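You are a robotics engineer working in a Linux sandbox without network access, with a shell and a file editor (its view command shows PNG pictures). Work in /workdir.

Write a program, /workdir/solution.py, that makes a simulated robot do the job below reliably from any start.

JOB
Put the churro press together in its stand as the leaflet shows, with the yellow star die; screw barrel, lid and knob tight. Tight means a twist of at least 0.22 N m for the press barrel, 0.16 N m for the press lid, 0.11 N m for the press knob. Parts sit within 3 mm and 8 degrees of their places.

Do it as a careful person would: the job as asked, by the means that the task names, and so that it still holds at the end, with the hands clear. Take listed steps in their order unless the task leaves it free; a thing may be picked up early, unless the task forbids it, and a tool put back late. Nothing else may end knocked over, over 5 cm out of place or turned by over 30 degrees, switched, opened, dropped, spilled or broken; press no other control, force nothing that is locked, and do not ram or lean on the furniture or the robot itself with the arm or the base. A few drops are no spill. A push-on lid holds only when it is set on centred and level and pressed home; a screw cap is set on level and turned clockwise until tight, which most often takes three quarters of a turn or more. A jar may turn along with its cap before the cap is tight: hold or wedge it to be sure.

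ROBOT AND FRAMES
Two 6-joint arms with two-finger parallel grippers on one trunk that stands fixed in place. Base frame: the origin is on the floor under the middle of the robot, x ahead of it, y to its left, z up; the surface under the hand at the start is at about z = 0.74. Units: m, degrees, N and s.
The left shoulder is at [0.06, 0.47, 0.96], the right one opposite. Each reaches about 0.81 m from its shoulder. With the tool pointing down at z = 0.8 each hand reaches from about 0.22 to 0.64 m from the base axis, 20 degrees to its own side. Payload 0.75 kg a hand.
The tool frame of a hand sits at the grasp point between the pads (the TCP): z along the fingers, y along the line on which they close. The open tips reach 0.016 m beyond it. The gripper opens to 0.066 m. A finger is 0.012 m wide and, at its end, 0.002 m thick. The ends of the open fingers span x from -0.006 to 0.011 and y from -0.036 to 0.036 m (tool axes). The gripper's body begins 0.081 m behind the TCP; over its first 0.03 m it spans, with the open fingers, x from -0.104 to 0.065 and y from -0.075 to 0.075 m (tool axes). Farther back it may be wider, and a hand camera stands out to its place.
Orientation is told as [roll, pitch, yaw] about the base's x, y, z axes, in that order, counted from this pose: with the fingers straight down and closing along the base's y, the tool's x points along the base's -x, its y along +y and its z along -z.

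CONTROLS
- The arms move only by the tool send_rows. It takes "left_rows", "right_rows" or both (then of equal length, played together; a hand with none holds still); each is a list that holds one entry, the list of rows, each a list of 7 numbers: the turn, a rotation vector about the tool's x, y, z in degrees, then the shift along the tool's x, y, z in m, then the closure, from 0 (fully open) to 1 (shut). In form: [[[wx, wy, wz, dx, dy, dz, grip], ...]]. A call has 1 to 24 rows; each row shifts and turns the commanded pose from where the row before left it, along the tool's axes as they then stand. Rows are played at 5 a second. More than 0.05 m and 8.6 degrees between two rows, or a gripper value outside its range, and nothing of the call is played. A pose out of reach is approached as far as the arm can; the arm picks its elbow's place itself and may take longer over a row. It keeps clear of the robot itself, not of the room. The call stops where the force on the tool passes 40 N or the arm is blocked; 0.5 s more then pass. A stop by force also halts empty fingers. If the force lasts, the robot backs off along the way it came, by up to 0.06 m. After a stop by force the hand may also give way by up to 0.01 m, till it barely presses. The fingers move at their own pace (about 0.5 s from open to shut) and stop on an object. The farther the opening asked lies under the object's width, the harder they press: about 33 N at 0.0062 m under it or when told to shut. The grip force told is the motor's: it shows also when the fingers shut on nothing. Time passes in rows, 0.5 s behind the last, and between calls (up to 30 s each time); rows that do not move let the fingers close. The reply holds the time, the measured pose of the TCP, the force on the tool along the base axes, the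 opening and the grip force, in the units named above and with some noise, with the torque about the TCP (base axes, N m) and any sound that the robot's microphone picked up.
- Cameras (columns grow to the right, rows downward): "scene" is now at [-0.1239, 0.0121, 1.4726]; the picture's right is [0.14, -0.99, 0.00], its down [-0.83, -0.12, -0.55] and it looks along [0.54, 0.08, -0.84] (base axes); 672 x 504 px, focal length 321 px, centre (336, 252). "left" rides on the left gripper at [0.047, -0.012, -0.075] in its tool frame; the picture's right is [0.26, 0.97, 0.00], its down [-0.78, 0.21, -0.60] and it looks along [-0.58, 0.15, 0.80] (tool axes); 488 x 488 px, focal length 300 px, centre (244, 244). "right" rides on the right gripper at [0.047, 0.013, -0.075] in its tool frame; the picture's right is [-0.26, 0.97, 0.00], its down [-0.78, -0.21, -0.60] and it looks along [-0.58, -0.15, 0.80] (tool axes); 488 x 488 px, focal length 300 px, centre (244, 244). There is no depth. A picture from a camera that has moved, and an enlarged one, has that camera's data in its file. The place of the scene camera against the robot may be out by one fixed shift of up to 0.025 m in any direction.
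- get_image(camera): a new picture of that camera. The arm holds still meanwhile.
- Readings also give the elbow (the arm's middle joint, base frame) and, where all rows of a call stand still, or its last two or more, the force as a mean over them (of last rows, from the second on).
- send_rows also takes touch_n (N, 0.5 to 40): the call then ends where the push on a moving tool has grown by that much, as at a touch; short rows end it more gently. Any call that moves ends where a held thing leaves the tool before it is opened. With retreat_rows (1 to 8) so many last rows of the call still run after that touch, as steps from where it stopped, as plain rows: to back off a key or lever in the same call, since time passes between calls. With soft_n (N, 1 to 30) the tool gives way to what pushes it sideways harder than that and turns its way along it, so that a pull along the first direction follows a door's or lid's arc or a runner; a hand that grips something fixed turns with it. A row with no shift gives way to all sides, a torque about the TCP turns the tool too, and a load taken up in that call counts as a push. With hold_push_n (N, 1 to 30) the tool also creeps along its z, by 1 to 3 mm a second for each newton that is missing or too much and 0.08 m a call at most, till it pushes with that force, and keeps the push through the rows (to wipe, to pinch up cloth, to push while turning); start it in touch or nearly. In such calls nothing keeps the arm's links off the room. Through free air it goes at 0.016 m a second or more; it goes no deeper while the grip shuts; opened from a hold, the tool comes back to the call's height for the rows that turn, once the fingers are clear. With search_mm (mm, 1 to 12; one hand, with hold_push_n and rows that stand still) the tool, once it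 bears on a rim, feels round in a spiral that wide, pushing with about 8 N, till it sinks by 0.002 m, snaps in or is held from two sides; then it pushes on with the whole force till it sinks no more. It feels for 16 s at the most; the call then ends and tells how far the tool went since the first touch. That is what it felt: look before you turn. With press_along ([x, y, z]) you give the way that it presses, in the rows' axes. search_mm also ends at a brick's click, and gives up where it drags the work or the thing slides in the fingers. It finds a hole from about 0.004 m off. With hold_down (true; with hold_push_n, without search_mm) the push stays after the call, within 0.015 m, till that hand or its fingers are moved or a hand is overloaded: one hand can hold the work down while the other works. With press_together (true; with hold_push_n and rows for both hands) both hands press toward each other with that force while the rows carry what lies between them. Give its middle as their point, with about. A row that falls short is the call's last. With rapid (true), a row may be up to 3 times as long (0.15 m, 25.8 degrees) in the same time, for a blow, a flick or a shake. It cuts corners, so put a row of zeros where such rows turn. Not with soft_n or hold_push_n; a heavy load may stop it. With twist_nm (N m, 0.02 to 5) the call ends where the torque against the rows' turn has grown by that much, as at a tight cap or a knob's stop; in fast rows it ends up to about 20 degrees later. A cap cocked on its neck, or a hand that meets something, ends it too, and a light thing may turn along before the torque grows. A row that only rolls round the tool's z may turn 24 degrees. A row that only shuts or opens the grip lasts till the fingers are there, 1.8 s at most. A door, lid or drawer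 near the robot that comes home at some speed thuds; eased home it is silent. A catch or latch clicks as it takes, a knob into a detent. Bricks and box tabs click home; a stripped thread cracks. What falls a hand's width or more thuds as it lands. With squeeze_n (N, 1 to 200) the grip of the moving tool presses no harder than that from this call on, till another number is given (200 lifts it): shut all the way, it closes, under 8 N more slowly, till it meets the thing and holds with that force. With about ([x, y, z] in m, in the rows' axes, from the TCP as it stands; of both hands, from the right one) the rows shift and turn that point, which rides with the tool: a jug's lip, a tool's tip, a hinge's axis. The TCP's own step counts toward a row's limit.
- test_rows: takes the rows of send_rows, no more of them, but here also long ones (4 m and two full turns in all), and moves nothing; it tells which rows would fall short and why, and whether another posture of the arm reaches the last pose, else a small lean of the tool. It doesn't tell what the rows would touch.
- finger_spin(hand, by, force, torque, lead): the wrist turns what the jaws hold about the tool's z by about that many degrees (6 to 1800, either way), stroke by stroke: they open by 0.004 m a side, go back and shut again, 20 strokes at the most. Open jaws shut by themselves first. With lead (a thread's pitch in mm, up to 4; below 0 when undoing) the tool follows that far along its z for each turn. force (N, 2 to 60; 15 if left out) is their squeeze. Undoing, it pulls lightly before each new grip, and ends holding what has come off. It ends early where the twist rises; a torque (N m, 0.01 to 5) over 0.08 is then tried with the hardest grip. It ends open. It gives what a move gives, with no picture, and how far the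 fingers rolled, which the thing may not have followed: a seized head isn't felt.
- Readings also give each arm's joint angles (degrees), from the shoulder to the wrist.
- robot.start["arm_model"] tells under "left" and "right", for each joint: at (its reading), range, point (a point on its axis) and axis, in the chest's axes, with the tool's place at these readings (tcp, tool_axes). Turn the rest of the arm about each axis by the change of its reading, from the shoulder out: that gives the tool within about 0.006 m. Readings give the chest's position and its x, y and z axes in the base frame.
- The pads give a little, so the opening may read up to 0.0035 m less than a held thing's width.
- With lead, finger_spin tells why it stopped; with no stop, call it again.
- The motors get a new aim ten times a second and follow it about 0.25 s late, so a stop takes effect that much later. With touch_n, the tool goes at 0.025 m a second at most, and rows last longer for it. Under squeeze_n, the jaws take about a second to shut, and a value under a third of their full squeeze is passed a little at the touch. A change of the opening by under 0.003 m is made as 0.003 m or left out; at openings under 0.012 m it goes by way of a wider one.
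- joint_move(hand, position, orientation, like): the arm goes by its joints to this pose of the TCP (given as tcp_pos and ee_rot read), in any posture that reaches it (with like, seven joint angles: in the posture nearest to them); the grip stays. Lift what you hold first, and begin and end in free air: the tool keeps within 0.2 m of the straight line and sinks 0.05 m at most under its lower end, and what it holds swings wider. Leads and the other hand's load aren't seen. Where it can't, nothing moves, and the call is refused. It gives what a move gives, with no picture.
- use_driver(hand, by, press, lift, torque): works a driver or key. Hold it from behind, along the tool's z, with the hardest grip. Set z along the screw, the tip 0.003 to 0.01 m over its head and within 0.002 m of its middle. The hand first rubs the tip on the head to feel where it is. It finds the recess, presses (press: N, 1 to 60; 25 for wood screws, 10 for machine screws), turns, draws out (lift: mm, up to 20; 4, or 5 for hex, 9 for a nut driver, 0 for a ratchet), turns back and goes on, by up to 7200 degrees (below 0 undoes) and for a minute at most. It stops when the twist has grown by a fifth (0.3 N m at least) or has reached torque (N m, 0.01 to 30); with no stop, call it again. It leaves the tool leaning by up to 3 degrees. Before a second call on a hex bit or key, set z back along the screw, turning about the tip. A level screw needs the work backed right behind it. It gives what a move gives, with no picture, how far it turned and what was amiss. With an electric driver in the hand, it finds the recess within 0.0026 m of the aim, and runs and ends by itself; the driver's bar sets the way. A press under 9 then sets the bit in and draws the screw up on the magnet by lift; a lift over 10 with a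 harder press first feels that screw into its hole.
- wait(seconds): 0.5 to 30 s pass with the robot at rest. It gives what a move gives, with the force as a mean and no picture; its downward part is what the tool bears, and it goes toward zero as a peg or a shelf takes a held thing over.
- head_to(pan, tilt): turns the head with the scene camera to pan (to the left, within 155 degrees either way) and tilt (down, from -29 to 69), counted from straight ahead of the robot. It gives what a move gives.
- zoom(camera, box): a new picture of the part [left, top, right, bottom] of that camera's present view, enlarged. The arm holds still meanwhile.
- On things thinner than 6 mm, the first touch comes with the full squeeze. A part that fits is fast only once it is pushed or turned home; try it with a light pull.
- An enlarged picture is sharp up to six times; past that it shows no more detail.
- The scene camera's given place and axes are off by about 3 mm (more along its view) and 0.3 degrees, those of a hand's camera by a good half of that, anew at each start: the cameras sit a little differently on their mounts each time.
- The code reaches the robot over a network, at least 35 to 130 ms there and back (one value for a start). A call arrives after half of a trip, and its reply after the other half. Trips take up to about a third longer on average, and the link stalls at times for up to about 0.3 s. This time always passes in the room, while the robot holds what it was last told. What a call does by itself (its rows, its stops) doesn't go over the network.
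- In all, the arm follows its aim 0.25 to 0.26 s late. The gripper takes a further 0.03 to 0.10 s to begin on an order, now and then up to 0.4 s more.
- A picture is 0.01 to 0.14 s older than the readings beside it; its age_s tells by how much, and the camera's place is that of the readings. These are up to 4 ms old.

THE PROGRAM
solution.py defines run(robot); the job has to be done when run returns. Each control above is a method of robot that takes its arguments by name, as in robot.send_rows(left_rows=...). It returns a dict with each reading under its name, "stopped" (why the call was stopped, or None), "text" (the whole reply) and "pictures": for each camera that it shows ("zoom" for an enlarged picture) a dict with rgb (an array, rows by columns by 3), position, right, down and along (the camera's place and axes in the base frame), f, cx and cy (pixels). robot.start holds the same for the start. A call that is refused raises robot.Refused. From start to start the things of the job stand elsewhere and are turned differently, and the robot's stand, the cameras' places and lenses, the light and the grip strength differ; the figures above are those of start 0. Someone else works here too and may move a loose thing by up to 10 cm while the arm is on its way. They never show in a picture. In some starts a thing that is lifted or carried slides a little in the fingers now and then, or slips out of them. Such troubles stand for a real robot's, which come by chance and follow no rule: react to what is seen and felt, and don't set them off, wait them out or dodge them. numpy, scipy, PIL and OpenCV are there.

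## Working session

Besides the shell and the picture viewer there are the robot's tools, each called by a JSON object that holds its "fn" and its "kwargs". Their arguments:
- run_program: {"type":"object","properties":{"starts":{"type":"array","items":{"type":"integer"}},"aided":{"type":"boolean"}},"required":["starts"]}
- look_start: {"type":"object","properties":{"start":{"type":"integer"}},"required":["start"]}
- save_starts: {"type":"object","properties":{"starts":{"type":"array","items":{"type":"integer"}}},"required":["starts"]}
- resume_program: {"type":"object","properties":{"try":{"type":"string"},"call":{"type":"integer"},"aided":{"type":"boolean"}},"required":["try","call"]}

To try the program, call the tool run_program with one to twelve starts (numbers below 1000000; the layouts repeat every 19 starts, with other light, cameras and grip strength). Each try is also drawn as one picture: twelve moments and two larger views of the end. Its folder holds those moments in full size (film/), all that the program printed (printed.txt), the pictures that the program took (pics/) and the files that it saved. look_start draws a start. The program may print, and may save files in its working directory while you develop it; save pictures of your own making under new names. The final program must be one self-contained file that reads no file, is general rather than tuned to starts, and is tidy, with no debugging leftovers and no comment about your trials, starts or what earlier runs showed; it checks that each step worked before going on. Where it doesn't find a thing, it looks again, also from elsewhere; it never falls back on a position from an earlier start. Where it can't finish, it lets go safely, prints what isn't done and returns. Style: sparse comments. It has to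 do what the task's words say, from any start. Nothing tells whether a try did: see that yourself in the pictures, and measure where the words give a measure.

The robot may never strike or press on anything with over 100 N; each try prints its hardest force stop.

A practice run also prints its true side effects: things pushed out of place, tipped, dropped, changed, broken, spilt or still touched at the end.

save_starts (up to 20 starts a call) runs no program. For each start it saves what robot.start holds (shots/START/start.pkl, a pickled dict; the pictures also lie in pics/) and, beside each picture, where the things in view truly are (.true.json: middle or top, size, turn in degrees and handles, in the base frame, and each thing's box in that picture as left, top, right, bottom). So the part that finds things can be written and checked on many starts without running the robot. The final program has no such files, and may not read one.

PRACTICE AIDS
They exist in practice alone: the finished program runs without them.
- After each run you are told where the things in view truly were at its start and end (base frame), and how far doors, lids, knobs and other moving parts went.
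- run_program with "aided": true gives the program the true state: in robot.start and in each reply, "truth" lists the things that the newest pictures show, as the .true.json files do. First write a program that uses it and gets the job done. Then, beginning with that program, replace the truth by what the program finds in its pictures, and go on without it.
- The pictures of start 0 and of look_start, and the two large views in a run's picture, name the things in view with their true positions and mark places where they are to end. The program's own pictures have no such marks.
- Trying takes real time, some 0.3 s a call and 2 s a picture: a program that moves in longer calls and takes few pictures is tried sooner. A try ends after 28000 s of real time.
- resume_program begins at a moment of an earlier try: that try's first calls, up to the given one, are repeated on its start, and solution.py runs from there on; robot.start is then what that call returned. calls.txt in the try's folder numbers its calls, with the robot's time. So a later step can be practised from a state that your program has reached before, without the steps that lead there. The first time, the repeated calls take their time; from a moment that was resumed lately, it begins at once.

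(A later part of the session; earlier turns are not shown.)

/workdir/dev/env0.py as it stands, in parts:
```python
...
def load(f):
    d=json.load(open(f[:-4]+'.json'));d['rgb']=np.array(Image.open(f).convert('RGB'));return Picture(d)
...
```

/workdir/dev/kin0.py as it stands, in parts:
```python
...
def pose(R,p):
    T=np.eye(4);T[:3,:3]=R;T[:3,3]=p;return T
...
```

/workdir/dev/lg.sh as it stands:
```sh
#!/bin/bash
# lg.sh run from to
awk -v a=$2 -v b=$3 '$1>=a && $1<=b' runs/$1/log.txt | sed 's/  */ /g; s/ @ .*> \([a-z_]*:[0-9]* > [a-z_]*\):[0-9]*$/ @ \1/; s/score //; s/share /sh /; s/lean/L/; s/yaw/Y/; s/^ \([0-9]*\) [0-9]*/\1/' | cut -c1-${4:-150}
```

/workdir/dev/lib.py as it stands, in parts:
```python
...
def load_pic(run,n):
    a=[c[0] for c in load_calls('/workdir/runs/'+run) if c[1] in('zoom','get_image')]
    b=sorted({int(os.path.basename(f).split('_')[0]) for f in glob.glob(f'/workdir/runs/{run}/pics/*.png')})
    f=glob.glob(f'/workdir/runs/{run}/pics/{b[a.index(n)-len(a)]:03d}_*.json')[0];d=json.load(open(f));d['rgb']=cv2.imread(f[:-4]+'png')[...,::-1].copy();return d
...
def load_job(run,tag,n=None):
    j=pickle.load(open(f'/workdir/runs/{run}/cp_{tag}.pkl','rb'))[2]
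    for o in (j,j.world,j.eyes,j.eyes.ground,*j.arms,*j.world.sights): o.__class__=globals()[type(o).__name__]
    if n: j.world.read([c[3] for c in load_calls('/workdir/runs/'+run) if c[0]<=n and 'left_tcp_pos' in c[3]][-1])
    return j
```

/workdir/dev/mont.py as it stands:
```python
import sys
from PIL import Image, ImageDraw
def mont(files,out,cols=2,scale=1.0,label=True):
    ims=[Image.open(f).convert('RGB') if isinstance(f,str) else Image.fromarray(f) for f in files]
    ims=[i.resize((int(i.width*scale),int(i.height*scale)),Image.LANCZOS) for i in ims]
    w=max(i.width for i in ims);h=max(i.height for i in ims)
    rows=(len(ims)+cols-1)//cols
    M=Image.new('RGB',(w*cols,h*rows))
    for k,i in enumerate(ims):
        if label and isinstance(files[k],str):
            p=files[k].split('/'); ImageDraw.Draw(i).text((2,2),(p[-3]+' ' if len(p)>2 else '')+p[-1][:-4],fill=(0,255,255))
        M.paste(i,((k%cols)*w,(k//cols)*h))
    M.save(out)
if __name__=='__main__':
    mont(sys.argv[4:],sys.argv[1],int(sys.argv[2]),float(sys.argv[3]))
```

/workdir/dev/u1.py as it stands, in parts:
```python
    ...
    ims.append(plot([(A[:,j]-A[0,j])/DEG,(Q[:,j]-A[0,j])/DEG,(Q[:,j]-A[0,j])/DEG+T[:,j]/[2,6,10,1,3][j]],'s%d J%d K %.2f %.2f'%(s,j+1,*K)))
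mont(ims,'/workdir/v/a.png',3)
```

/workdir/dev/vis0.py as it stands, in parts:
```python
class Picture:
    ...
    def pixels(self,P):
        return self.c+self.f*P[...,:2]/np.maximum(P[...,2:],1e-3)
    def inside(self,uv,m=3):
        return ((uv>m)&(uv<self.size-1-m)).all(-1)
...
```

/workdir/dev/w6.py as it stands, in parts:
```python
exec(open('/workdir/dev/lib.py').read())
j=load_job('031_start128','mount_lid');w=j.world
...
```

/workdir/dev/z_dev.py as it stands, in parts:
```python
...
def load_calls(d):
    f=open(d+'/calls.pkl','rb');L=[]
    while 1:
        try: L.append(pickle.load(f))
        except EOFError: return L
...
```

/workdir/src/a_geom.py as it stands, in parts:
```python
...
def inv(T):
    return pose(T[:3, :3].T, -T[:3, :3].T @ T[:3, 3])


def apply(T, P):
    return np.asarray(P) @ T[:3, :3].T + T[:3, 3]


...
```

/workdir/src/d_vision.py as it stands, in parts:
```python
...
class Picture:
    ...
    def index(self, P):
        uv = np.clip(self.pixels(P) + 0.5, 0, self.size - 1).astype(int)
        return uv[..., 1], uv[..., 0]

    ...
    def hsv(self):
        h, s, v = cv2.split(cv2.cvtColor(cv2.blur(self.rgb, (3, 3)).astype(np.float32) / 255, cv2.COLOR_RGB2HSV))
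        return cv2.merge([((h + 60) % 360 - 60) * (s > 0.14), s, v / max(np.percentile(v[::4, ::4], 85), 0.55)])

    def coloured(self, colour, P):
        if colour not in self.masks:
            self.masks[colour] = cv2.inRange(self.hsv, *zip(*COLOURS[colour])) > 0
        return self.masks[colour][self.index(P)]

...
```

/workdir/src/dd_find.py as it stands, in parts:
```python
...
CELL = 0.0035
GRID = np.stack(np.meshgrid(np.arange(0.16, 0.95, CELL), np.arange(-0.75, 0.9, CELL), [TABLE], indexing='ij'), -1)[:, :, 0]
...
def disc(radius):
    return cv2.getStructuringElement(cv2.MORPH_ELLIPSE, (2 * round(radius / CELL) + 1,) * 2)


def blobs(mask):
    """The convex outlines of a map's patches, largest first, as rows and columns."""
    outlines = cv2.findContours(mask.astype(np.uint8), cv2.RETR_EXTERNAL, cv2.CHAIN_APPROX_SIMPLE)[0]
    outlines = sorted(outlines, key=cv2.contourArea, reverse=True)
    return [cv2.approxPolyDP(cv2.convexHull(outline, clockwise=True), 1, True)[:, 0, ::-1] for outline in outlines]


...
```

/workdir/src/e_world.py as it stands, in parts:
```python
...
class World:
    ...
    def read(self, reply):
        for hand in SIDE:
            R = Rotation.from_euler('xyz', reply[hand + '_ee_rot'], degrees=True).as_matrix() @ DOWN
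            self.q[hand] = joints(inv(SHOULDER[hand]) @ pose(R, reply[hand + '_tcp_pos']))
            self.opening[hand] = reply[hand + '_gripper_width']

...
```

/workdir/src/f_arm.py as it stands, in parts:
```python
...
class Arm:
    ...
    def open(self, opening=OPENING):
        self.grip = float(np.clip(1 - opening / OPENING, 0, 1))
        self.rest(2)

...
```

```bash
cd /workdir && dev/lg.sh 036_start144 0 140 170 | grep -v "lower\|line up" | grep -i "piston\|TROUBLE\|stand" | head -50; ls runs/036_start144/fit | head -20
```

```text
13 FIND stand scene 0.95 (582.5 45.4 740.0 L 0.0 Y 80) TRUE@13 [0.577, 0.028, 0.765] y80 t0
13 FIND piston scene None TRUE@13 [0.581, -0.374, 0.838] y49 t0
13 FIND piston holder scene None None
19 FIND piston left None TRUE@19 [0.581, -0.374, 0.838] y49 t0
25 FIND piston left None TRUE@25 [0.581, -0.374, 0.838] y49 t0
30 FIND piston left None TRUE@30 [0.581, -0.374, 0.838] y49 t0
35 FIND piston left 0.77 (431.8 214.3 742.3 L 0.4 Y -0) TRUE@35 [0.581, -0.374, 0.838] y49 t0
108 see stand left 0.95 sh 0.98 chi 5.8 [ 3.66 1.79 0.34 0.48 -0.61 1.09] (589.0 37.0 740.3 L 0.8 Y 81)
124 see stand right 0.93 sh 0.97 chi 1.6 [-6.64 3.32 3.51 1.28 -0.28 -0.57] (577.4 35.2 743.5 L 1.3 Y 80)
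132 see stand right 0.97 sh 0.94 chi 0.9 [-0.53 -0.33 0.17 0.09 0.07 -0.08] (578.2 27.5 740.2 L 0.1 Y 80)
134 see stand right 0.94 sh 0.98 chi 1.4 [-0.01 0.36 0.13 0.05 0.05 -0.04] (578.4 28.2 740.1 L 0.1 Y 80)
136 see stand right 0.96 sh 0.99 chi 0.7 [ 0.23 -0.11 0.03 0.06 -0.03 0.03] (578.5 27.5 740.0 L 0.1 Y 80)
0013_survey.jpg
0039_left_bar.jpg
0040_scene_bar.jpg
0042_left_bar.jpg
0044_left_bar.jpg
0045_scene_bar.jpg
0047_left_bar.jpg
0048_scene_bar.jpg
0050_left_green die.jpg
0052_left_white die.jpg
0055_left_bar.jpg
0056_scene_bar.jpg
0058_left_bar.jpg
0059_scene_bar.jpg
0061_left_bar.jpg
0062_scene_bar.jpg
0065_left_ring.jpg
0068_left_bar.jpg
0069_scene_bar.jpg
0071_left_bar.jpg
```

```bash
cd /workdir && dev/lg.sh 036_start136 200 500 170 | grep -E "DROP|TROUBLE|SUNK|SITS|TIGHT|FIND|PICK" | head -40; dev/lg.sh 036_start136 540 572 120 | tail -32; grep -n "true\|side" runs/036_start136/printed.txt | head; ls runs/036_start136/fit | grep -E "^05[67]"
```

```text
202 FIND die scene 0.94 (376.3 15.1 731.9 L 1.2 Y -0) TRUE@182 [0.341, 0.23, 0.795] y-91 t0
202 FIND die holder scene 0.95 (333.7 226.5 749.3 L 0.0 Y 0) None
206 PICK die (378.2 15.1 729.2 L 0.5 Y -0) TRUE@182 [0.341, 0.23, 0.795] y-91 t0
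241 SUNK die left 3.5 (-0.1 -1.3 53.9 L 0.3 Y -135)
269 SUNK die left 1.1 (-0.7 -1.6 51.5 L 0.5 Y -135)
274 SITS die (-0.1 -0.6 33.5 L 0.6 Y -135) TRUE@274 [0.285, -0.05, 0.792] y162 t180
284 PICK seal (427.5 276.0 754.5 L 0.5 Y -0) TRUE@284 [0.432, 0.28, 0.756] y-90 t0
294 DROP seal 0.86
297 TROUBLE the left arm was stopped @ follow:990 > play
310 FIND seal scene 0.95 (335.6 -2.0 767.0 L 0.2 Y -0) TRUE@310 [0.341, 0.002, 0.77] y-58 t0
314 PICK seal (335.0 -2.1 767.8 L 0.1 Y -0) TRUE@314 [0.341, 0.002, 0.77] y-58 t0
343 SUNK seal left 1.7 (-0.1 0.0 64.1 L 0.1 Y -165)
348 SITS seal (0.7 0.3 51.8 L 0.0 Y -165) TRUE@348 [0.283, -0.051, 0.794] y-62 t0
358 PICK barrel (435.2 -153.5 745.8 L 0.2 Y -0) TRUE@358 [0.442, -0.15, 0.811] y-69 t0
395 SUNK barrel left -0.5 (-0.9 -2.0 62.9 L 0.2 Y -30)
489 TIGHT barrel idle 0.07
492 SITS barrel (-0.4 0.0 56.3 L 0.1 Y -48) TRUE@492 [0.284, -0.051, 0.861] y69 t0
540 lower [ 0.16 0.91 -86.81 0.20 0.25 -0.19] pushed 0.0 [8.3, 20.3, 6.5]
541 lower [ 0.29 0.98 -80.50 0.20 0.25 -0.23] pushed 0.0 [8.9, 19.1, 5.4]
542 lower [-0.04 0.59 -75.50 0.11 0.30 -0.25] pushed 0.0 [9.1, 18.1, 5.4]
543 lower [ 0.19 0.84 -70.41 0.11 0.30 -0.28] pushed 0.0 [8.5, 17.7, 4.6]
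544 lower [ 0.21 0.11 -65.09 -0.02 0.27 -0.34] pushed 0.0 [8.6, 16.6, 4.4]
545 lower [ 0.46 0.67 -58.50 -0.02 0.27 -0.37] pushed 0.0 [7.6, 16.4, 4.2]
546 lower [ 0.44 0.58 -53.40 -0.11 0.32 -0.40] pushed 0.0 [8.5, 16.6, 3.5]
547 lower [ 0.07 -0.06 -49.51 -0.27 0.43 -0.42] pushed 0.9 [6.2, 14.9, 3.8]
548 lower [ 0.31 0.29 -43.71 -0.28 0.43 -0.45] pushed 0.0 [7.7, 14.2, 3.8]
549 lower [ 0.70 -0.19 -38.51 -0.50 0.45 -0.52] pushed 0.0 [5.9, 13.4, 3.9]
550 lower [ 0.75 -0.13 -33.81 -0.63 0.41 -0.57] pushed 0.0 [6.1, 13.2, 3.9]
551 lower [ 0.27 -0.03 -28.82 -0.72 0.46 -0.60] pushed 0.0 [5.1, 11.1, 3.9]
552 lower [-0.23 -0.81 -24.64 -0.97 0.62 -0.63] pushed 0.6 [3.9, 9.4, 4.3]
553 lower [-0.06 0.32 -19.85 -0.97 0.61 -0.66] pushed 0.3 [3.0, 9.6, 4.6]
554 lower [-0.31 -1.24 -16.57 -1.36 0.75 -0.62] pushed 2.1 [2.4, 6.9, 3.6]
555 lower [-0.54 -1.39 -11.60 -1.53 0.86 -0.65] pushed 1.6 [1.9, 5.0, 5.3]
556 lower [-0.04 -0.89 -7.12 -1.62 0.91 -0.67] pushed 1.8 [1.7, 4.1, 6.0]
557 lower [-0.08 -0.84 -2.55 -1.79 1.01 -0.70] pushed 1.8 [2.1, 2.6, 6.1]
558 lower [-0.10 -1.56 -1.36 -2.01 1.03 -0.75] pushed 2.8 [0.3, 1.7, 5.1]
559 lower [ 0.47 -0.61 -11.46 -1.93 0.98 -0.75] pushed 0.0 [0.5, 4.0, 6.7]
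560 lower [ 0.59 -0.20 -9.96 -1.93 0.97 -0.76] pushed 0.0 [0.9, 2.9, 5.4]
561 lower [ 0.82 0.31 -8.47 -1.93 0.97 -0.77] pushed 0.0 [-0.3, 3.5, 7.2]
562 lower [ 0.09 -0.22 -7.88 -2.01 1.02 -0.78] pushed 0.7 [-0.7, 2.3, 6.6]
563 lower [ 0.18 0.05 -6.19 -2.10 1.07 -0.79] pushed 0.0 [0.7, 0.8, 6.7]
564 lower [-0.11 -0.35 -5.10 -2.10 1.07 -0.79] pushed 0.1 [0.8, 4.7, 8.2]
565 lower [-0.50 -1.22 -4.92 -2.27 1.18 -0.80] pushed 1.4 [1.6, 5.6, 9.5]
566 lower [-1.67 -2.98 -4.87 -2.60 1.40 -0.82] pushed 2.8 [3.0, 6.7, 10.6]
567 lower [-2.44 -4.64 -4.90 -2.91 1.48 -0.86] pushed 4.3 [4.7, 10.8, 14.8]
567 SUNK piston left 1.9 (-2.3 -4.6 62.9 L 3.3 Y -119)
572 see piston right 0.80 sh 0.43 chi 34.0 [ 1.65 0.65 11.10 0.95 -0.82 0.00] (279.5 -53.6 803.1 L 1.3 Y 57)
0572_right_piston.jpg
0573_scene_piston.jpg
```

View /workdir/runs/036_start144/fit/0013_survey.jpg

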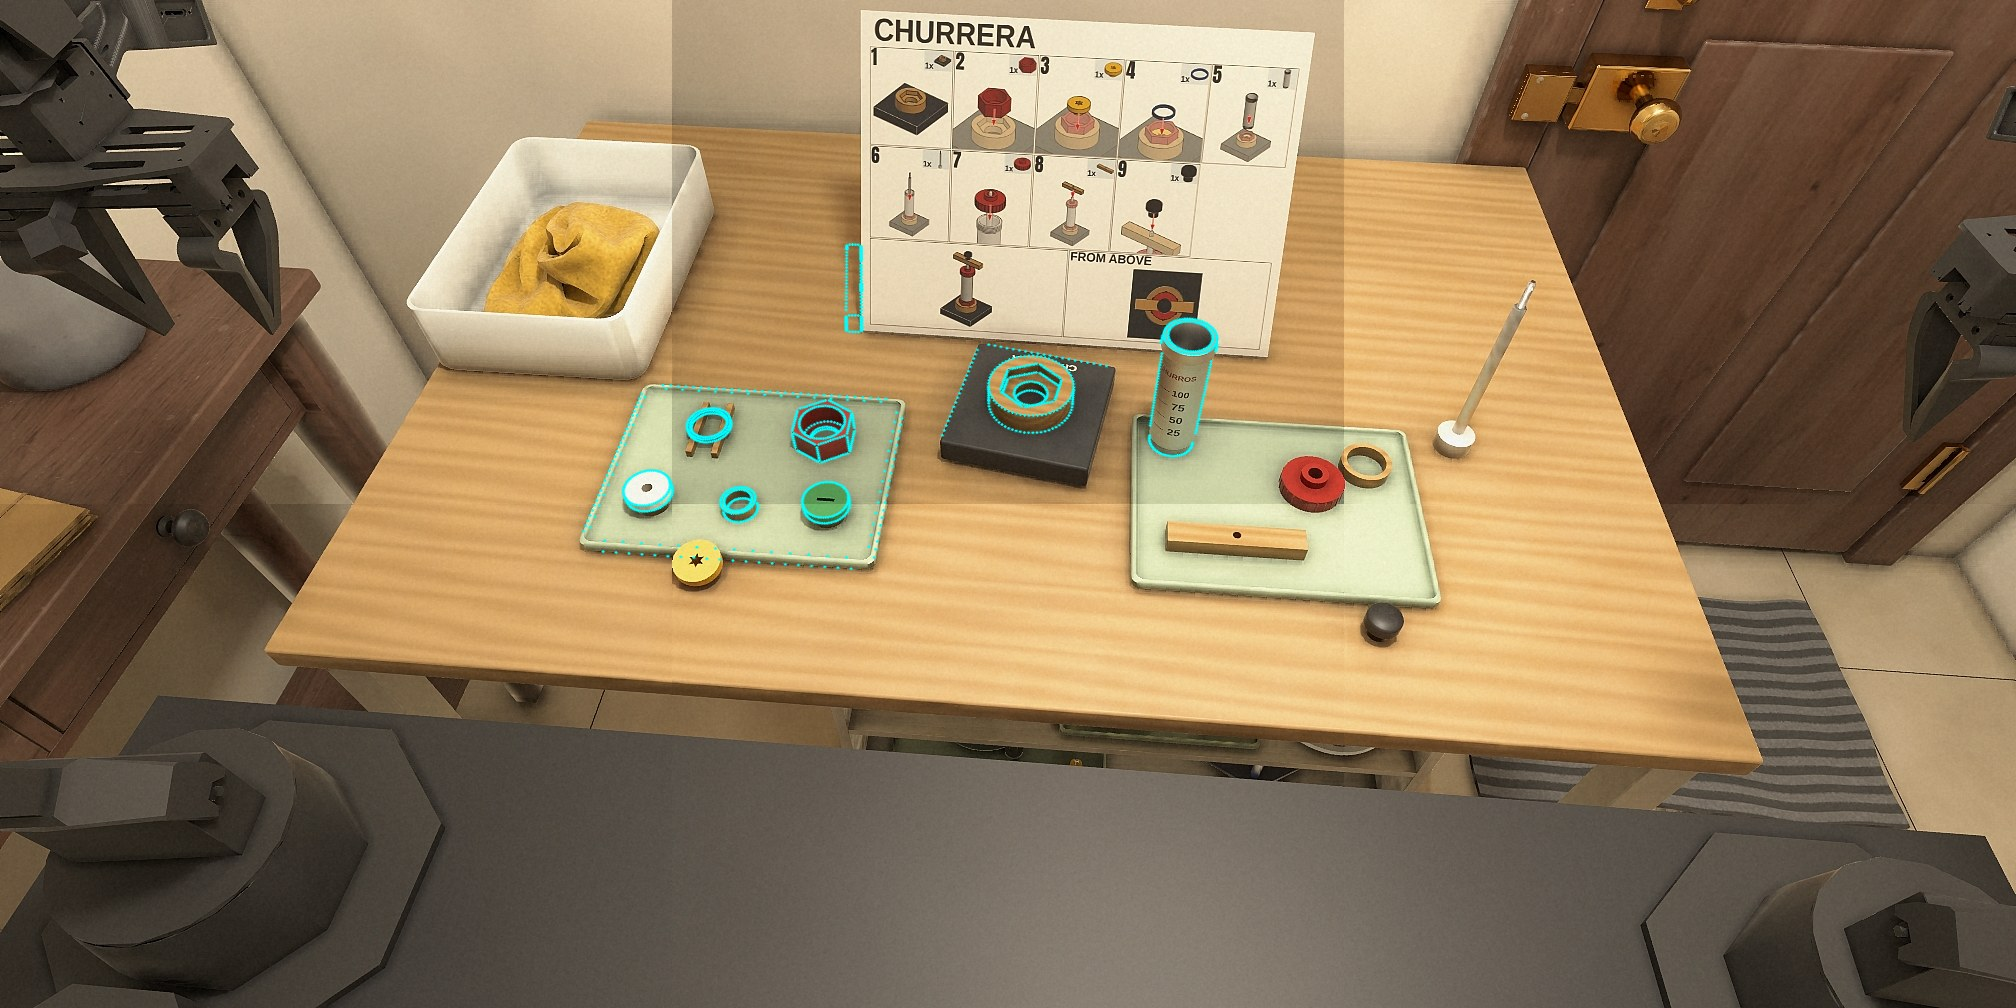

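```bash
cd /workdir && export OPENBLAS_NUM_THREADS=1 && cat dev/z_dev.py | head -120; ls runs | grep -c "^015"; ls runs/015_start0 2>/dev/null | head
```

```text
# ---- development aids
import os, pickle, json, time, sys, traceback
np.set_printoptions(precision=2, suppress=True, linewidth=200)
cv2.setNumThreads(1)
NAMES={'stand':'press stand','ring':'nozzle ring','die':'star die','seal':'sealing ring','barrel':'press barrel','piston':'press piston','lid':'press lid','bar':'handle bar','knob':'press knob'}
class DEV: n=0; clock=0; truth={}; log=None; shots=0; drop=0
def note(*a):
    if DEV.log is None: DEV.log=open('log.txt','a')
    print('%4d %5.0f'%(DEV.n,DEV.clock),*a,file=DEV.log,flush=True)
def show(d): return '['+' '.join('%5.2f'%v for v in np.r_[d[:3]/MM,d[3:]/DEG])+']'
def where(T): return '(%.1f %.1f %.1f lean %.1f yaw %.0f)'%(*(T[:3,3]/MM),lean(T)/DEG,heading(T[:3,0])/DEG)
def extra_text(r):
    return ' | '.join(l for l in r['text'].split('\n') if not l.startswith(('clock','left_','right_','chest','head pan')))
def overlay(picture,name,T,hidden,img=None,col=(0,255,255)):
    if img is None: img=picture.rgb.copy()
    for p in picture.outline(SHAPES[name],T,hidden)[1]: cv2.circle(img,tuple(np.round(p*16).astype(int).tolist()),12,col,-1,cv2.LINE_AA,4)
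    return img
def save_img(tag,img):
    os.makedirs('fit',exist_ok=True);cv2.imwrite('fit/%04d_%s.jpg'%(DEV.n,tag),img[...,::-1],[1,88])
def note_fit(world,picture,camera,name,T,fit,hidden):
    C=world.pose(camera);A,B=C@T,C@fit.T
    d=np.r_[B[:3,3]-A[:3,3],rotvec(B[:3,:3]@A[:3,:3].T)]
    note('  see %-6s %-5s score %.2f share %.2f chi %5.1f'%(name,camera,fit.score,fit.share,world.surprise(camera,name,fit)),show(d),where(B))
    if fit.score<0.66 and name not in ROUGH and DEV.log is not sys.stdout: fake_module();pickle.dump((world,camera,name),open('bad_%04d.pkl'%DEV.n,'wb'))
    save_img(camera+'_'+name,overlay(picture,name,fit.T,hidden))
class Spy:
    def __init__(s,robot): s._r=robot;s.start=robot.start;s.Refused=robot.Refused;s.see(robot.start)
    def see(s,r):
        DEV.clock=r.get('clock',DEV.clock)
        for t in r.get('truth',[]) or []: DEV.truth[t['name']]=dict(t,n=DEV.n)
    def __getattr__(s,name):
        if name.startswith('_'): raise AttributeError(name)
        def f(**k):
            DEV.n+=1
            if name=='send_rows' and DEV.drop:
                key=[a for a in k if a.endswith('_rows')][0];rows=[list(x) for x in k[key][0]];m=max(2,int(len(rows)*DEV.drop));DEV.drop=0
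                rows=rows[:m];rows[-1][6]=rows[-2][6]=DEV.gape;s._r.send_rows(**{key:[rows]});DEV.n+=1
                r=dict(s._r.send_rows(**{key:[[[0,0,0,0,0,0,DEV.gape]]*2+[[0,0,0,0,0,0,1]]*5]}),stopped='DEV drop')
            else: r=getattr(s._r,name)(**k)
            s.see(r)
            pickle.dump((DEV.n,name,k,{a:b for a,b in r.items() if a not in('pictures','truth')}),open('calls.pkl','ab'))
            x=extra_text(r) if 'clock' in r else ''
            if 'ound' in x or 'heard' in x: note('SOUND',x)
            return r
        return f
    def __reduce__(s): return (int,())
def truth(name):
    t=DEV.truth.get(NAMES.get(name,name))
    return t and 'TRUE@%d %s y%d t%s'%(t['n'],t['centre'],t['yaw'],t['tilt'])
def true_pose(name):
    t=DEV.truth[NAMES.get(name,name)]
    return pose(rz(t['yaw']*DEG),[*t['centre'][:2],t['centre'][2]-t['size'][2]/2])
def start_number(): return int(os.getcwd().split('start')[-1].split('_')[0])
def truth_world(world):
    for t in json.load(open([f for f in __import__('glob').glob('/workdir/shots/%d/pics/*scene*.true.json'%(start_number()%19))][0]))['things']: DEV.truth.setdefault(t['name'],dict(t,n=0))
    for n in NAMES:
        if n=='stand': world.put(n,pose(true_pose(n)[:3,:3],[*true_pose(n)[:2,3],TABLE]),[5,5,.1],[.05,.05,2])
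        else: world.put(n,true_pose(n),5,8 if n=='die' else 1)
    for n in('nozzle tray','barrel tray'): world.fixtures[n]=(Shape().solid(rectangle(260,200),0,5.5).solid(rectangle(260,200),0,18,rectangle(250,190)),true_pose(n))
    T=true_pose('nozzle tray')
    for y in(-.08,.08): world.fixtures['die%f'%y]=(SHAPES['die'],shifted(T,[-.045,y,.009]))
    world.fixtures['platform']=(Shape().solid(rectangle(600,1400),0,105),pose(p=[-.13,0,TABLE]))
    L=Shape().solid(rectangle(200,900),0,310);L.zone=True
    world.fixtures['leaflet']=(L,pose(ry(.38),[T[0,3]+.16,T[1,3]-.28,TABLE])@pose(p=[.1,0,0]))
    L=Shape().solid(rectangle(280,280),0,85);L.zone=True
    world.fixtures['basket']=(L,pose(p=[T[0,3]+.26,T[1,3]+.245,TABLE]))
def load_calls(d):
    f=open(d+'/calls.pkl','rb');L=[]
    while 1:
        try: L.append(pickle.load(f))
        except EOFError: return L
def note_lag(a,kind,slack): pickle.dump((a.hand,kind,a.q,a.aim,slack,a.world.held(a.hand)),open('lag.pkl','ab'))
def fake_module():
    import types
    m=types.ModuleType(__name__);m.__dict__.update(globals());sys.modules[__name__]=m
def checkpoint(tag,obj):
    fake_module();pickle.dump((DEV.n,DEV.truth,obj),open('cp_%s.pkl'%tag,'wb'));note('CHECKPOINT',tag,DEV.n)
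def note_route(share,slant):
    if share<1: note('  ROUTE relaxed',share,slant)
CAND=[]
def note_candidate(name,tilt,C,fit,worth): CAND.append((worth,tilt,C@fit.T,fit))
def note_survey(world,picture):
    img=picture.rgb.copy()
    for n in world.holder: overlay(picture,n,inv(world.pose('scene'))@world.pose(n),world.screen('scene',[n]),img)
    save_img('survey',img)
def note_trouble(t): note('TROUBLE',t,'@',' > '.join('%s:%d'%(f.name,f.lineno) for f in traceback.extract_tb(t.__traceback__)[1:]))
12
calls.pkl
calls.txt
cp_mosaic.pkl
film.png
fit
lag.pkl
log.txt
printed.txt
solution.py
```

```bash
cd /workdir && export OPENBLAS_NUM_THREADS=1 && cp -r src dev/src_old9 && mkdir -p dev/keep && cat > dev/y1.py <<'E'
exec(open('/workdir/dev/lib.py').read())
for d in sorted(glob.glob('/workdir/runs/036_*')):
    run=os.path.basename(d)
    calls=load_calls(d);kinds={c[0]:c for c in calls}
    ns=[int(f.split('/')[-1][:4]) for f in sorted(glob.glob(d+'/fit/*_survey.jpg'))]
    a=[c[0] for c in calls if c[1] in('zoom','get_image')]
    b=sorted({int(os.path.basename(f).split('_')[0]) for f in glob.glob(f'{d}/pics/*.png')})
    def lp(n):
        f=glob.glob(f'{d}/pics/{b[a.index(n)-len(a)]:03d}_*.json')[0];x=json.load(open(f));x['rgb']=cv2.imread(f[:-4]+'png')[...,::-1].copy();return x
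    out=[]
    for n in ns[:3]:
        t=[lp(k)['rgb'].astype(float) for k in range(n-5,n+1)]
        r=lambda A,B:(A.mean((0,1))/B.mean((0,1))).round(2)
        out.append([r(t[0][:,-2:],t[1][:,:2])[1],r(t[1][:,-2:],t[2][:,:2])[1],r(t[3][:,-2:],t[4][:,:2])[1],r(t[4][:,-2:],t[5][:,:2])[1],r(t[1][-2:],t[4][:2])[1]])
    print(run,ns[:3],np.array(out).tolist())
    pickle.dump([lp(k) for k in range(ns[0]-6,ns[0]+1)],open(f'/workdir/dev/keep/first_{run}.pkl','wb'))
E
python3 dev/y1.py; ls runs/036_start144/fit/*survey*
```

```text
036_start133 [13, 76, 114] [[1.15, 0.85, 0.97, 0.99, 0.83], [1.06, 0.92, 0.97, 0.99, 0.89], [1.06, 0.92, 0.97, 0.99, 0.91]]
036_start135 [13, 72, 101] [[1.22, 0.86, 1.01, 0.97, 0.84], [1.12, 0.91, 1.01, 0.97, 0.89], [1.12, 0.91, 1.01, 0.97, 0.91]]
036_start136 [13, 70, 99] [[1.14, 0.92, 1.06, 0.98, 0.93], [1.02, 0.96, 1.06, 0.98, 0.97], [1.02, 0.95, 1.06, 0.98, 0.97]]
036_start137 [13, 45, 82] [[1.13, 0.87, 0.97, 0.98, 0.91], [1.02, 0.96, 0.96, 0.99, 0.95], [1.02, 0.96, 0.96, 0.99, 0.95]]
036_start139 [13, 72, 104] [[1.23, 0.84, 0.96, 0.99, 0.81], [1.17, 0.87, 0.96, 0.99, 0.84], [1.17, 0.87, 0.96, 0.99, 0.84]]
036_start140 [13, 67, 93] [[1.1, 0.91, 0.99, 1.0, 0.92], [0.98, 1.0, 0.99, 1.0, 1.03], [0.98, 1.0, 0.99, 1.0, 1.03]]
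036_start141 [13, 69, 102] [[1.14, 0.85, 0.99, 0.99, 0.84], [1.04, 0.93, 0.99, 0.99, 0.92], [1.04, 0.93, 0.99, 0.99, 0.93]]
036_start142 [13, 69, 100] [[1.15, 0.89, 0.96, 0.96, 0.87], [1.04, 0.96, 0.97, 0.97, 0.96], [1.04, 0.96, 0.97, 0.97, 0.95]]
036_start143 [13, 65, 71] [[1.05, 0.9, 1.02, 0.99, 0.92], [0.96, 1.0, 1.02, 0.98, 1.03], [0.95, 1.0, 1.02, 0.98, 1.02]]
036_start144 [13, 144, 215] [[1.22, 0.82, 0.98, 0.98, 0.84], [1.17, 0.84, 0.98, 0.98, 0.86], [1.17, 0.84, 0.98, 0.98, 0.86]]
036_start146 [13, 69, 101] [[1.1, 0.92, 1.02, 1.03, 0.89], [1.0, 1.0, 1.02, 1.03, 0.98], [1.0, 1.0, 1.02, 1.03, 1.01]]
036_start148 [13, 72, 105] [[1.2, 0.89, 0.99, 0.99, 0.84], [1.08, 0.93, 0.99, 0.99, 0.89], [1.08, 0.93, 0.99, 0.99, 0.91]]
runs/036_start144/fit/0013_survey.jpg
runs/036_start144/fit/0144_survey.jpg
runs/036_start144/fit/0215_survey.jpg
runs/036_start144/fit/0283_survey.jpg
runs/036_start144/fit/0353_survey.jpg
runs/036_start144/fit/0423_survey.jpg
runs/036_start144/fit/0490_survey.jpg
runs/036_start144/fit/0542_survey.jpg
runs/036_start144/fit/0572_survey.jpg
runs/036_start144/fit/0578_survey.jpg
runs/036_start144/fit/0611_survey.jpg
runs/036_start144/fit/0617_survey.jpg
runs/036_start144/fit/0676_survey.jpg
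runs/036_start144/fit/0764_survey.jpg
runs/036_start144/fit/0812_survey.jpg
runs/036_start144/fit/0860_survey.jpg
runs/036_start144/fit/1000_survey.jpg
runs/036_start144/fit/1086_survey.jpg
runs/036_start144/fit/1097_survey.jpg
runs/036_start144/fit/1106_survey.jpg
runs/036_start144/fit/1153_survey.jpg
runs/036_start144/fit/1317_survey.jpg
runs/036_start144/fit/1325_survey.jpg
runs/036_start144/fit/1356_survey.jpg
runs/036_start144/fit/1445_survey.jpg
runs/036_start144/fit/1523_survey.jpg
runs/036_start144/fit/1623_survey.jpg
runs/036_start144/fit/1727_survey.jpg
runs/036_start144/fit/1807_survey.jpg
```

```bash
cd /workdir && export OPENBLAS_NUM_THREADS=1 && cat > dev/y2.py <<'E'
exec(open('/workdir/dev/lib.py').read())
run='036_start144'
t=pickle.load(open(f'/workdir/dev/keep/first_{run}.pkl','rb'))[1:]
P=Picture(dict(t[0],rgb=np.vstack([np.hstack([x['rgb'] for x in t[i:i+3]]) for i in(0,3)])))
j=load_job(run,'prepare',13);w=j.world
Q=apply(inv(w.pose('scene')),GRID);seen=P.inside(P.pixels(Q));hsv=P.hsv[P.index(Q)]
sample=hsv[seen&P.coloured('wood',Q)&(abs(GRID[...,1])<.45)]
print(np.percentile(sample,[5,25,50,75,95],0))
m=np.median(sample,0)
f=lambda a:np.dstack([a.astype(np.uint8)*255]*3)
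ims=[P.rgb[P.index(Q)]]+[f(abs(hsv-m)[...,k]<[3.5,.08,.4][k]) for k in range(3)]
im=np.vstack([np.hstack([i[::-1,::-1] for i in ims[:2]]),np.hstack([i[::-1,::-1] for i in ims[2:]])])
cv2.imwrite('/workdir/v/a.png',cv2.resize(im,None,fx=1.5,fy=1.5)[...,::-1])
r=lambda A,B:(A.mean((0,1))/B.mean((0,1))).round(3)
T=[x['rgb'].astype(float) for x in t]
print(r(T[0][:,-2:],T[1][:,:2]),r(T[1][:,-2:],T[2][:,:2]),r(T[1][-2:],T[4][:2]),r(T[3][:,-2:],T[4][:,:2]))
print(np.percentile(T[4][100:150].reshape(-1,3),[5,50,95],0))
E
python3 dev/y2.py
```

```text
[[31.85  0.42  0.46]
 [33.47  0.47  0.77]
 [34.21  0.51  0.93]
 [35.45  0.54  1.02]
 [37.71  0.57  1.05]]
[1.21 1.22 1.26] [0.86 0.82 0.8 ] [0.85 0.84 0.81] [0.98 0.98 0.99]
[[223. 173. 107.]
 [236. 190. 125.]
 [244. 207. 142.]]
```

View /workdir/v/a.png

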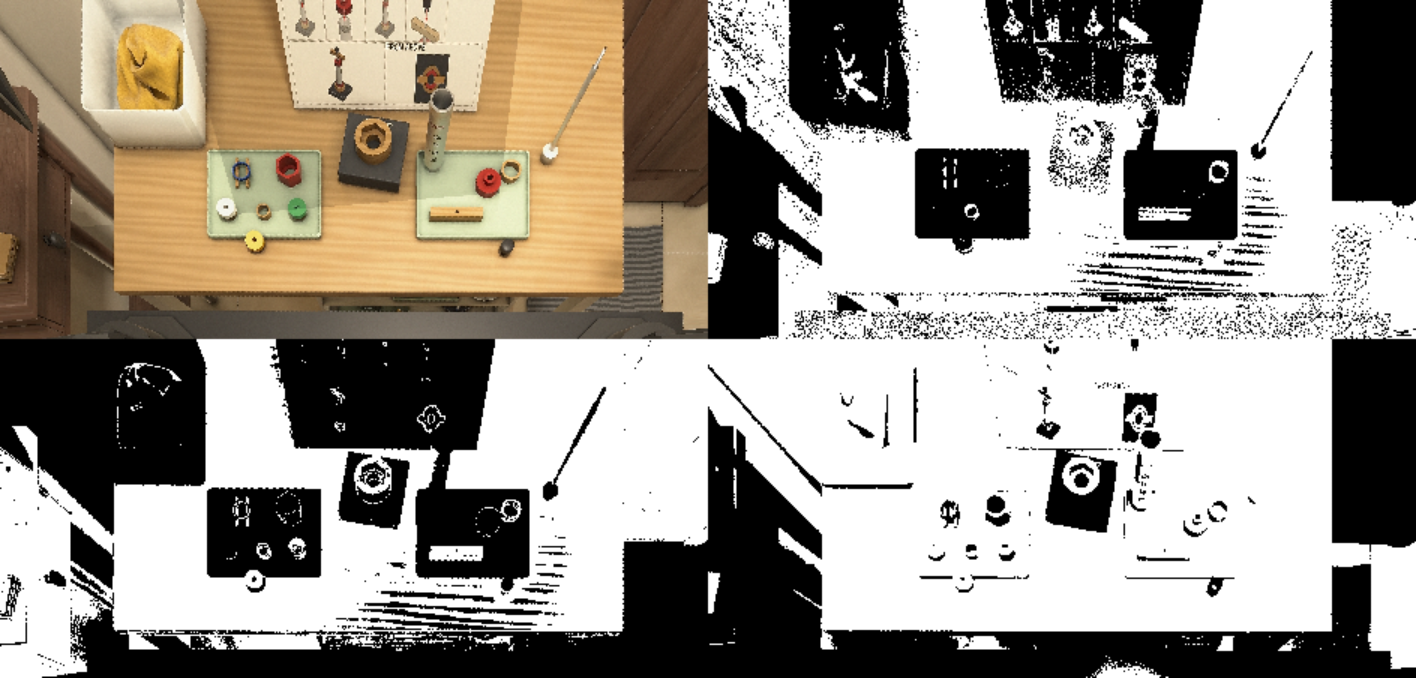

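```bash
cd /workdir && export OPENBLAS_NUM_THREADS=1 && nproc && cat > dev/y3.py <<'E'
exec(open('/workdir/dev/lib.py').read())
from multiprocessing import Pool
def data_for(d):
    try:
        j=load_job(os.path.basename(d),'prepare');f=j.eyes.focal['scene']
    except Exception as e: return []
    out=[]
    for fn in sorted(glob.glob(d+'/fit/*_survey.jpg'))[:2]:
        rgb=cv2.imread(fn)[...,::-1].copy()
        if rgb.shape[:2]!=(1008,2016): continue
        P=Picture(dict(rgb=rgb,f=4*f,cx=(336-84)*4,cy=(252-120)*4))
        Q=apply(inv(j.world.pose('scene')),GRID);seen=P.inside(P.pixels(Q));hsv=P.hsv[P.index(Q)]
        out.append((fn,seen,hsv,P.coloured('wood',Q),P.rgb[P.index(Q)]))
    return out
with Pool(8) as p: D=sum(p.map(data_for,sorted(glob.glob('/workdir/runs/0[23]*'))),[])
pickle.dump(D,open('/tmp/maps.pkl','wb'));print(len(D))
E
time python3 dev/y3.py
cat > dev/y4.py <<'E'
exec(open('/workdir/dev/lib.py').read())
D=pickle.load(open('/tmp/maps.pkl','rb'))
def table(seen,hsv,col,mode):
    m=np.median(hsv[seen&col&(abs(GRID[...,1])<.45)],0)
    if mode==0: wood=seen&(abs(hsv-m)<[3.5,.08,.4]).all(-1)
    else:
        glare=np.clip((hsv[...,2:]-m[2])/.1,0,1)*[3.5,-.05,0]
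        wood=seen&(abs(hsv-m-glare)<[3.5,.08,.4]+abs(glare)).all(-1)
    top=wood.astype(np.uint8)
    whole=cv2.morphologyEx(cv2.morphologyEx(top,cv2.MORPH_OPEN,disc(.01)),cv2.MORPH_CLOSE,disc(.02))
    B=blobs(whole)
    T=cv2.fillConvexPoly(0*top,B[0][:,::-1].copy(),1);P=GRID[T>0]
    n,l,st,_=cv2.connectedComponentsWithStats(whole);a=np.sort(st[1:,4])[::-1]*CELL**2
    return [P[:,0].min(),P[:,1].min(),P[:,1].max(),len(P)*CELL**2,a[0],a[1] if len(a)>1 else 0]
R=np.array([[table(*d[1:4],m) for m in(0,1)] for d in D])
for m in(0,1): print(np.percentile(np.c_[R[:,m],R[:,m,2]-R[:,m,1]],[0,2,10,50,90,98,100],0).round(3))
for d,r in zip(D,R):
    if abs(r[0,3]-r[1,3])>.02 or not 1.15<r[1,2]-r[1,1]<1.25 or r[1,5]>.03: print(d[0][14:],r[0],r[1])
E
python3 dev/y4.py
```

```text
2
110
[[ 0.16 -0.61  0.41  0.41  0.22  0.    0.73]
 [ 0.18 -0.61  0.58  0.43  0.24  0.    0.76]
 [ 0.22 -0.6   0.58  0.78  0.39  0.    1.18]
 [ 0.22 -0.55  0.63  0.82  0.46  0.    1.18]
 [ 0.26 -0.45  0.73  0.87  0.48  0.01  1.19]
 [ 0.27 -0.2   0.78  0.87  0.48  0.17  1.19]
 [ 0.27 -0.1   0.78  0.87  0.48  0.21  1.19]]
[[ 0.16 -0.61  0.41  0.43  0.23  0.    0.73]
 [ 0.18 -0.61  0.58  0.5   0.31  0.    0.92]
 [ 0.22 -0.6   0.58  0.78  0.39  0.    1.18]
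 [ 0.22 -0.55  0.63  0.82  0.46  0.    1.18]
 [ 0.26 -0.45  0.73  0.87  0.48  0.01  1.19]
 [ 0.27 -0.4   0.78  0.87  0.48  0.13  1.19]
 [ 0.27 -0.15  0.78  0.87  0.48  0.21  1.19]]
022_start3/fit/0091_survey.jpg [ 0.22 -0.15  0.58  0.45  0.23  0.21] [ 0.22 -0.15  0.58  0.44  0.23  0.21]
029_start108/fit/0074_survey.jpg [ 0.22 -0.45  0.42  0.43  0.29  0.15] [ 0.22 -0.45  0.42  0.43  0.29  0.15]
036_start144/fit/0013_survey.jpg [ 0.23 -0.1   0.63  0.41  0.22  0.18] [ 0.23 -0.55  0.63  0.8   0.46  0.  ]
036_start144/fit/0144_survey.jpg [ 0.23 -0.1   0.63  0.42  0.23  0.18] [ 0.23 -0.55  0.63  0.8   0.46  0.  ]
036_start146/fit/0013_survey.jpg [ 0.22 -0.45  0.42  0.43  0.29  0.15] [ 0.22 -0.45  0.42  0.43  0.29  0.15]
real	0m10.764s
user	0m17.317s
sys	0m3.167s
```

```bash
cd /workdir && export OPENBLAS_NUM_THREADS=1 && cat >> dev/y4.py <<'E'
ims=[]
for d,r in zip(D,R):
    if r[:,0].min()<.21:
        print(d[0][14:],r[:,0]);seen,hsv,col=d[1:4]
        m=np.median(hsv[seen&col&(abs(GRID[...,1])<.45)],0)
        glare=np.clip((hsv[...,2:]-m[2])/.1,0,1)*[3.5,-.05,0]
        wood=seen&(abs(hsv-m-glare)<[3.5,.08,.4]+abs(glare)).all(-1)
        ims.append(np.hstack([d[4][::-1,::-1],np.dstack([wood[::-1,::-1]*255]*3).astype(np.uint8)]))
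cv2.imwrite('/workdir/v/a.png',np.vstack(ims)[...,::-1])
E
python3 dev/y4.py | tail -6; dev/lg.sh 036_start144 0 1400 150 | grep -E "STAND|TOW|TROUBLE|SITS" | head -40
```

```text
036_start144/fit/0144_survey.jpg [ 0.23 -0.1   0.63  0.42  0.23  0.18] [ 0.23 -0.55  0.63  0.8   0.46  0.  ]
036_start146/fit/0013_survey.jpg [ 0.22 -0.45  0.42  0.43  0.29  0.15] [ 0.22 -0.45  0.42  0.43  0.29  0.15]
026_start67/fit/0013_survey.jpg [0.16 0.16]
026_start67/fit/0074_survey.jpg [0.16 0.16]
036_start143/fit/0013_survey.jpg [0.18 0.18]
036_start143/fit/0065_survey.jpg [0.18 0.18]
206 TROUBLE the piston is nowhere to be seen @ locate:1535 > hunt
274 TROUBLE the piston is nowhere to be seen @ locate:1535 > hunt
344 TROUBLE the piston is nowhere to be seen @ locate:1535 > hunt
413 TROUBLE the piston is nowhere to be seen @ locate:1535 > hunt
481 TROUBLE the piston is nowhere to be seen @ locate:1535 > hunt
501 STAND (578.3 27.5 740.0 L 0.0 Y 80) TRUE@501 [0.577, 0.028, 0.765] y80 t0
501 TOW left tilt 50 cost 5.4 [-225.79 55.51 -0.01] 233 [-36. 54. 69. -61. 29. -94.]
542 STAND (351.0 73.2 740.0 L 0.0 Y 82) TRUE@542 [0.35, 0.073, 0.765] y83 t0
542 TOW left tilt 0 cost 0.3 [-54.49 20.29 -0. ] 58 [-56. 35. 91. 5. 55. 72.]
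572 STAND (294.9 96.3 740.0 L 0.0 Y 85) TRUE@572 [0.295, 0.097, 0.764] y85 t2
598 TROUBLE the left arm was stopped @ follow:990 > play
611 STAND (294.9 96.2 740.0 L 0.0 Y 85) TRUE@611 [0.295, 0.097, 0.764] y85 t2
669 SITS ring (-0.2 -0.5 38.6 L 2.0 Y -60) TRUE@669 [0.294, 0.096, 0.79] y-154 t2
757 SITS die (-0.3 0.2 32.4 L 0.4 Y -150) TRUE@757 [0.294, 0.096, 0.781] y65 t2
805 SITS seal (0.2 -0.3 51.3 L 0.5 Y -60) TRUE@805 [0.294, 0.097, 0.792] y-80 t2
993 SITS barrel (-0.0 0.6 55.1 L 1.7 Y 37) TRUE@993 [0.291, 0.097, 0.859] y3 t2
1077 1905 SITS piston (-0.2 -0.0 49.5 L 1.7 Y -106) TRUE@1077 [0.289, 0.097, 0.888] y28 t3
1077 1905 TROUBLE the piston does not sit right @ mount:1882 > inspect:1778
1089 1917 SITS piston (0.1 0.1 49.5 L 1.8 Y -106) TRUE@1089 [0.289, 0.097, 0.888] y28 t3
1089 1917 TROUBLE the piston does not sit right @ mount:1882 > inspect:1778
1100 1923 SITS piston (0.3 0.2 49.6 L 1.9 Y -106) TRUE@1100 [0.289, 0.097, 0.888] y28 t3
1310 2178 SITS lid (-0.4 4.9 177.3 L 1.9 Y 18) TRUE@1310 [0.288, 0.096, 0.927] y-149 t2
1317 2183 TROUBLE no arm can bring the bar @ fetch:1642 > plan
1343 2219 TROUBLE the right arm was stopped @ follow:990 > play
```

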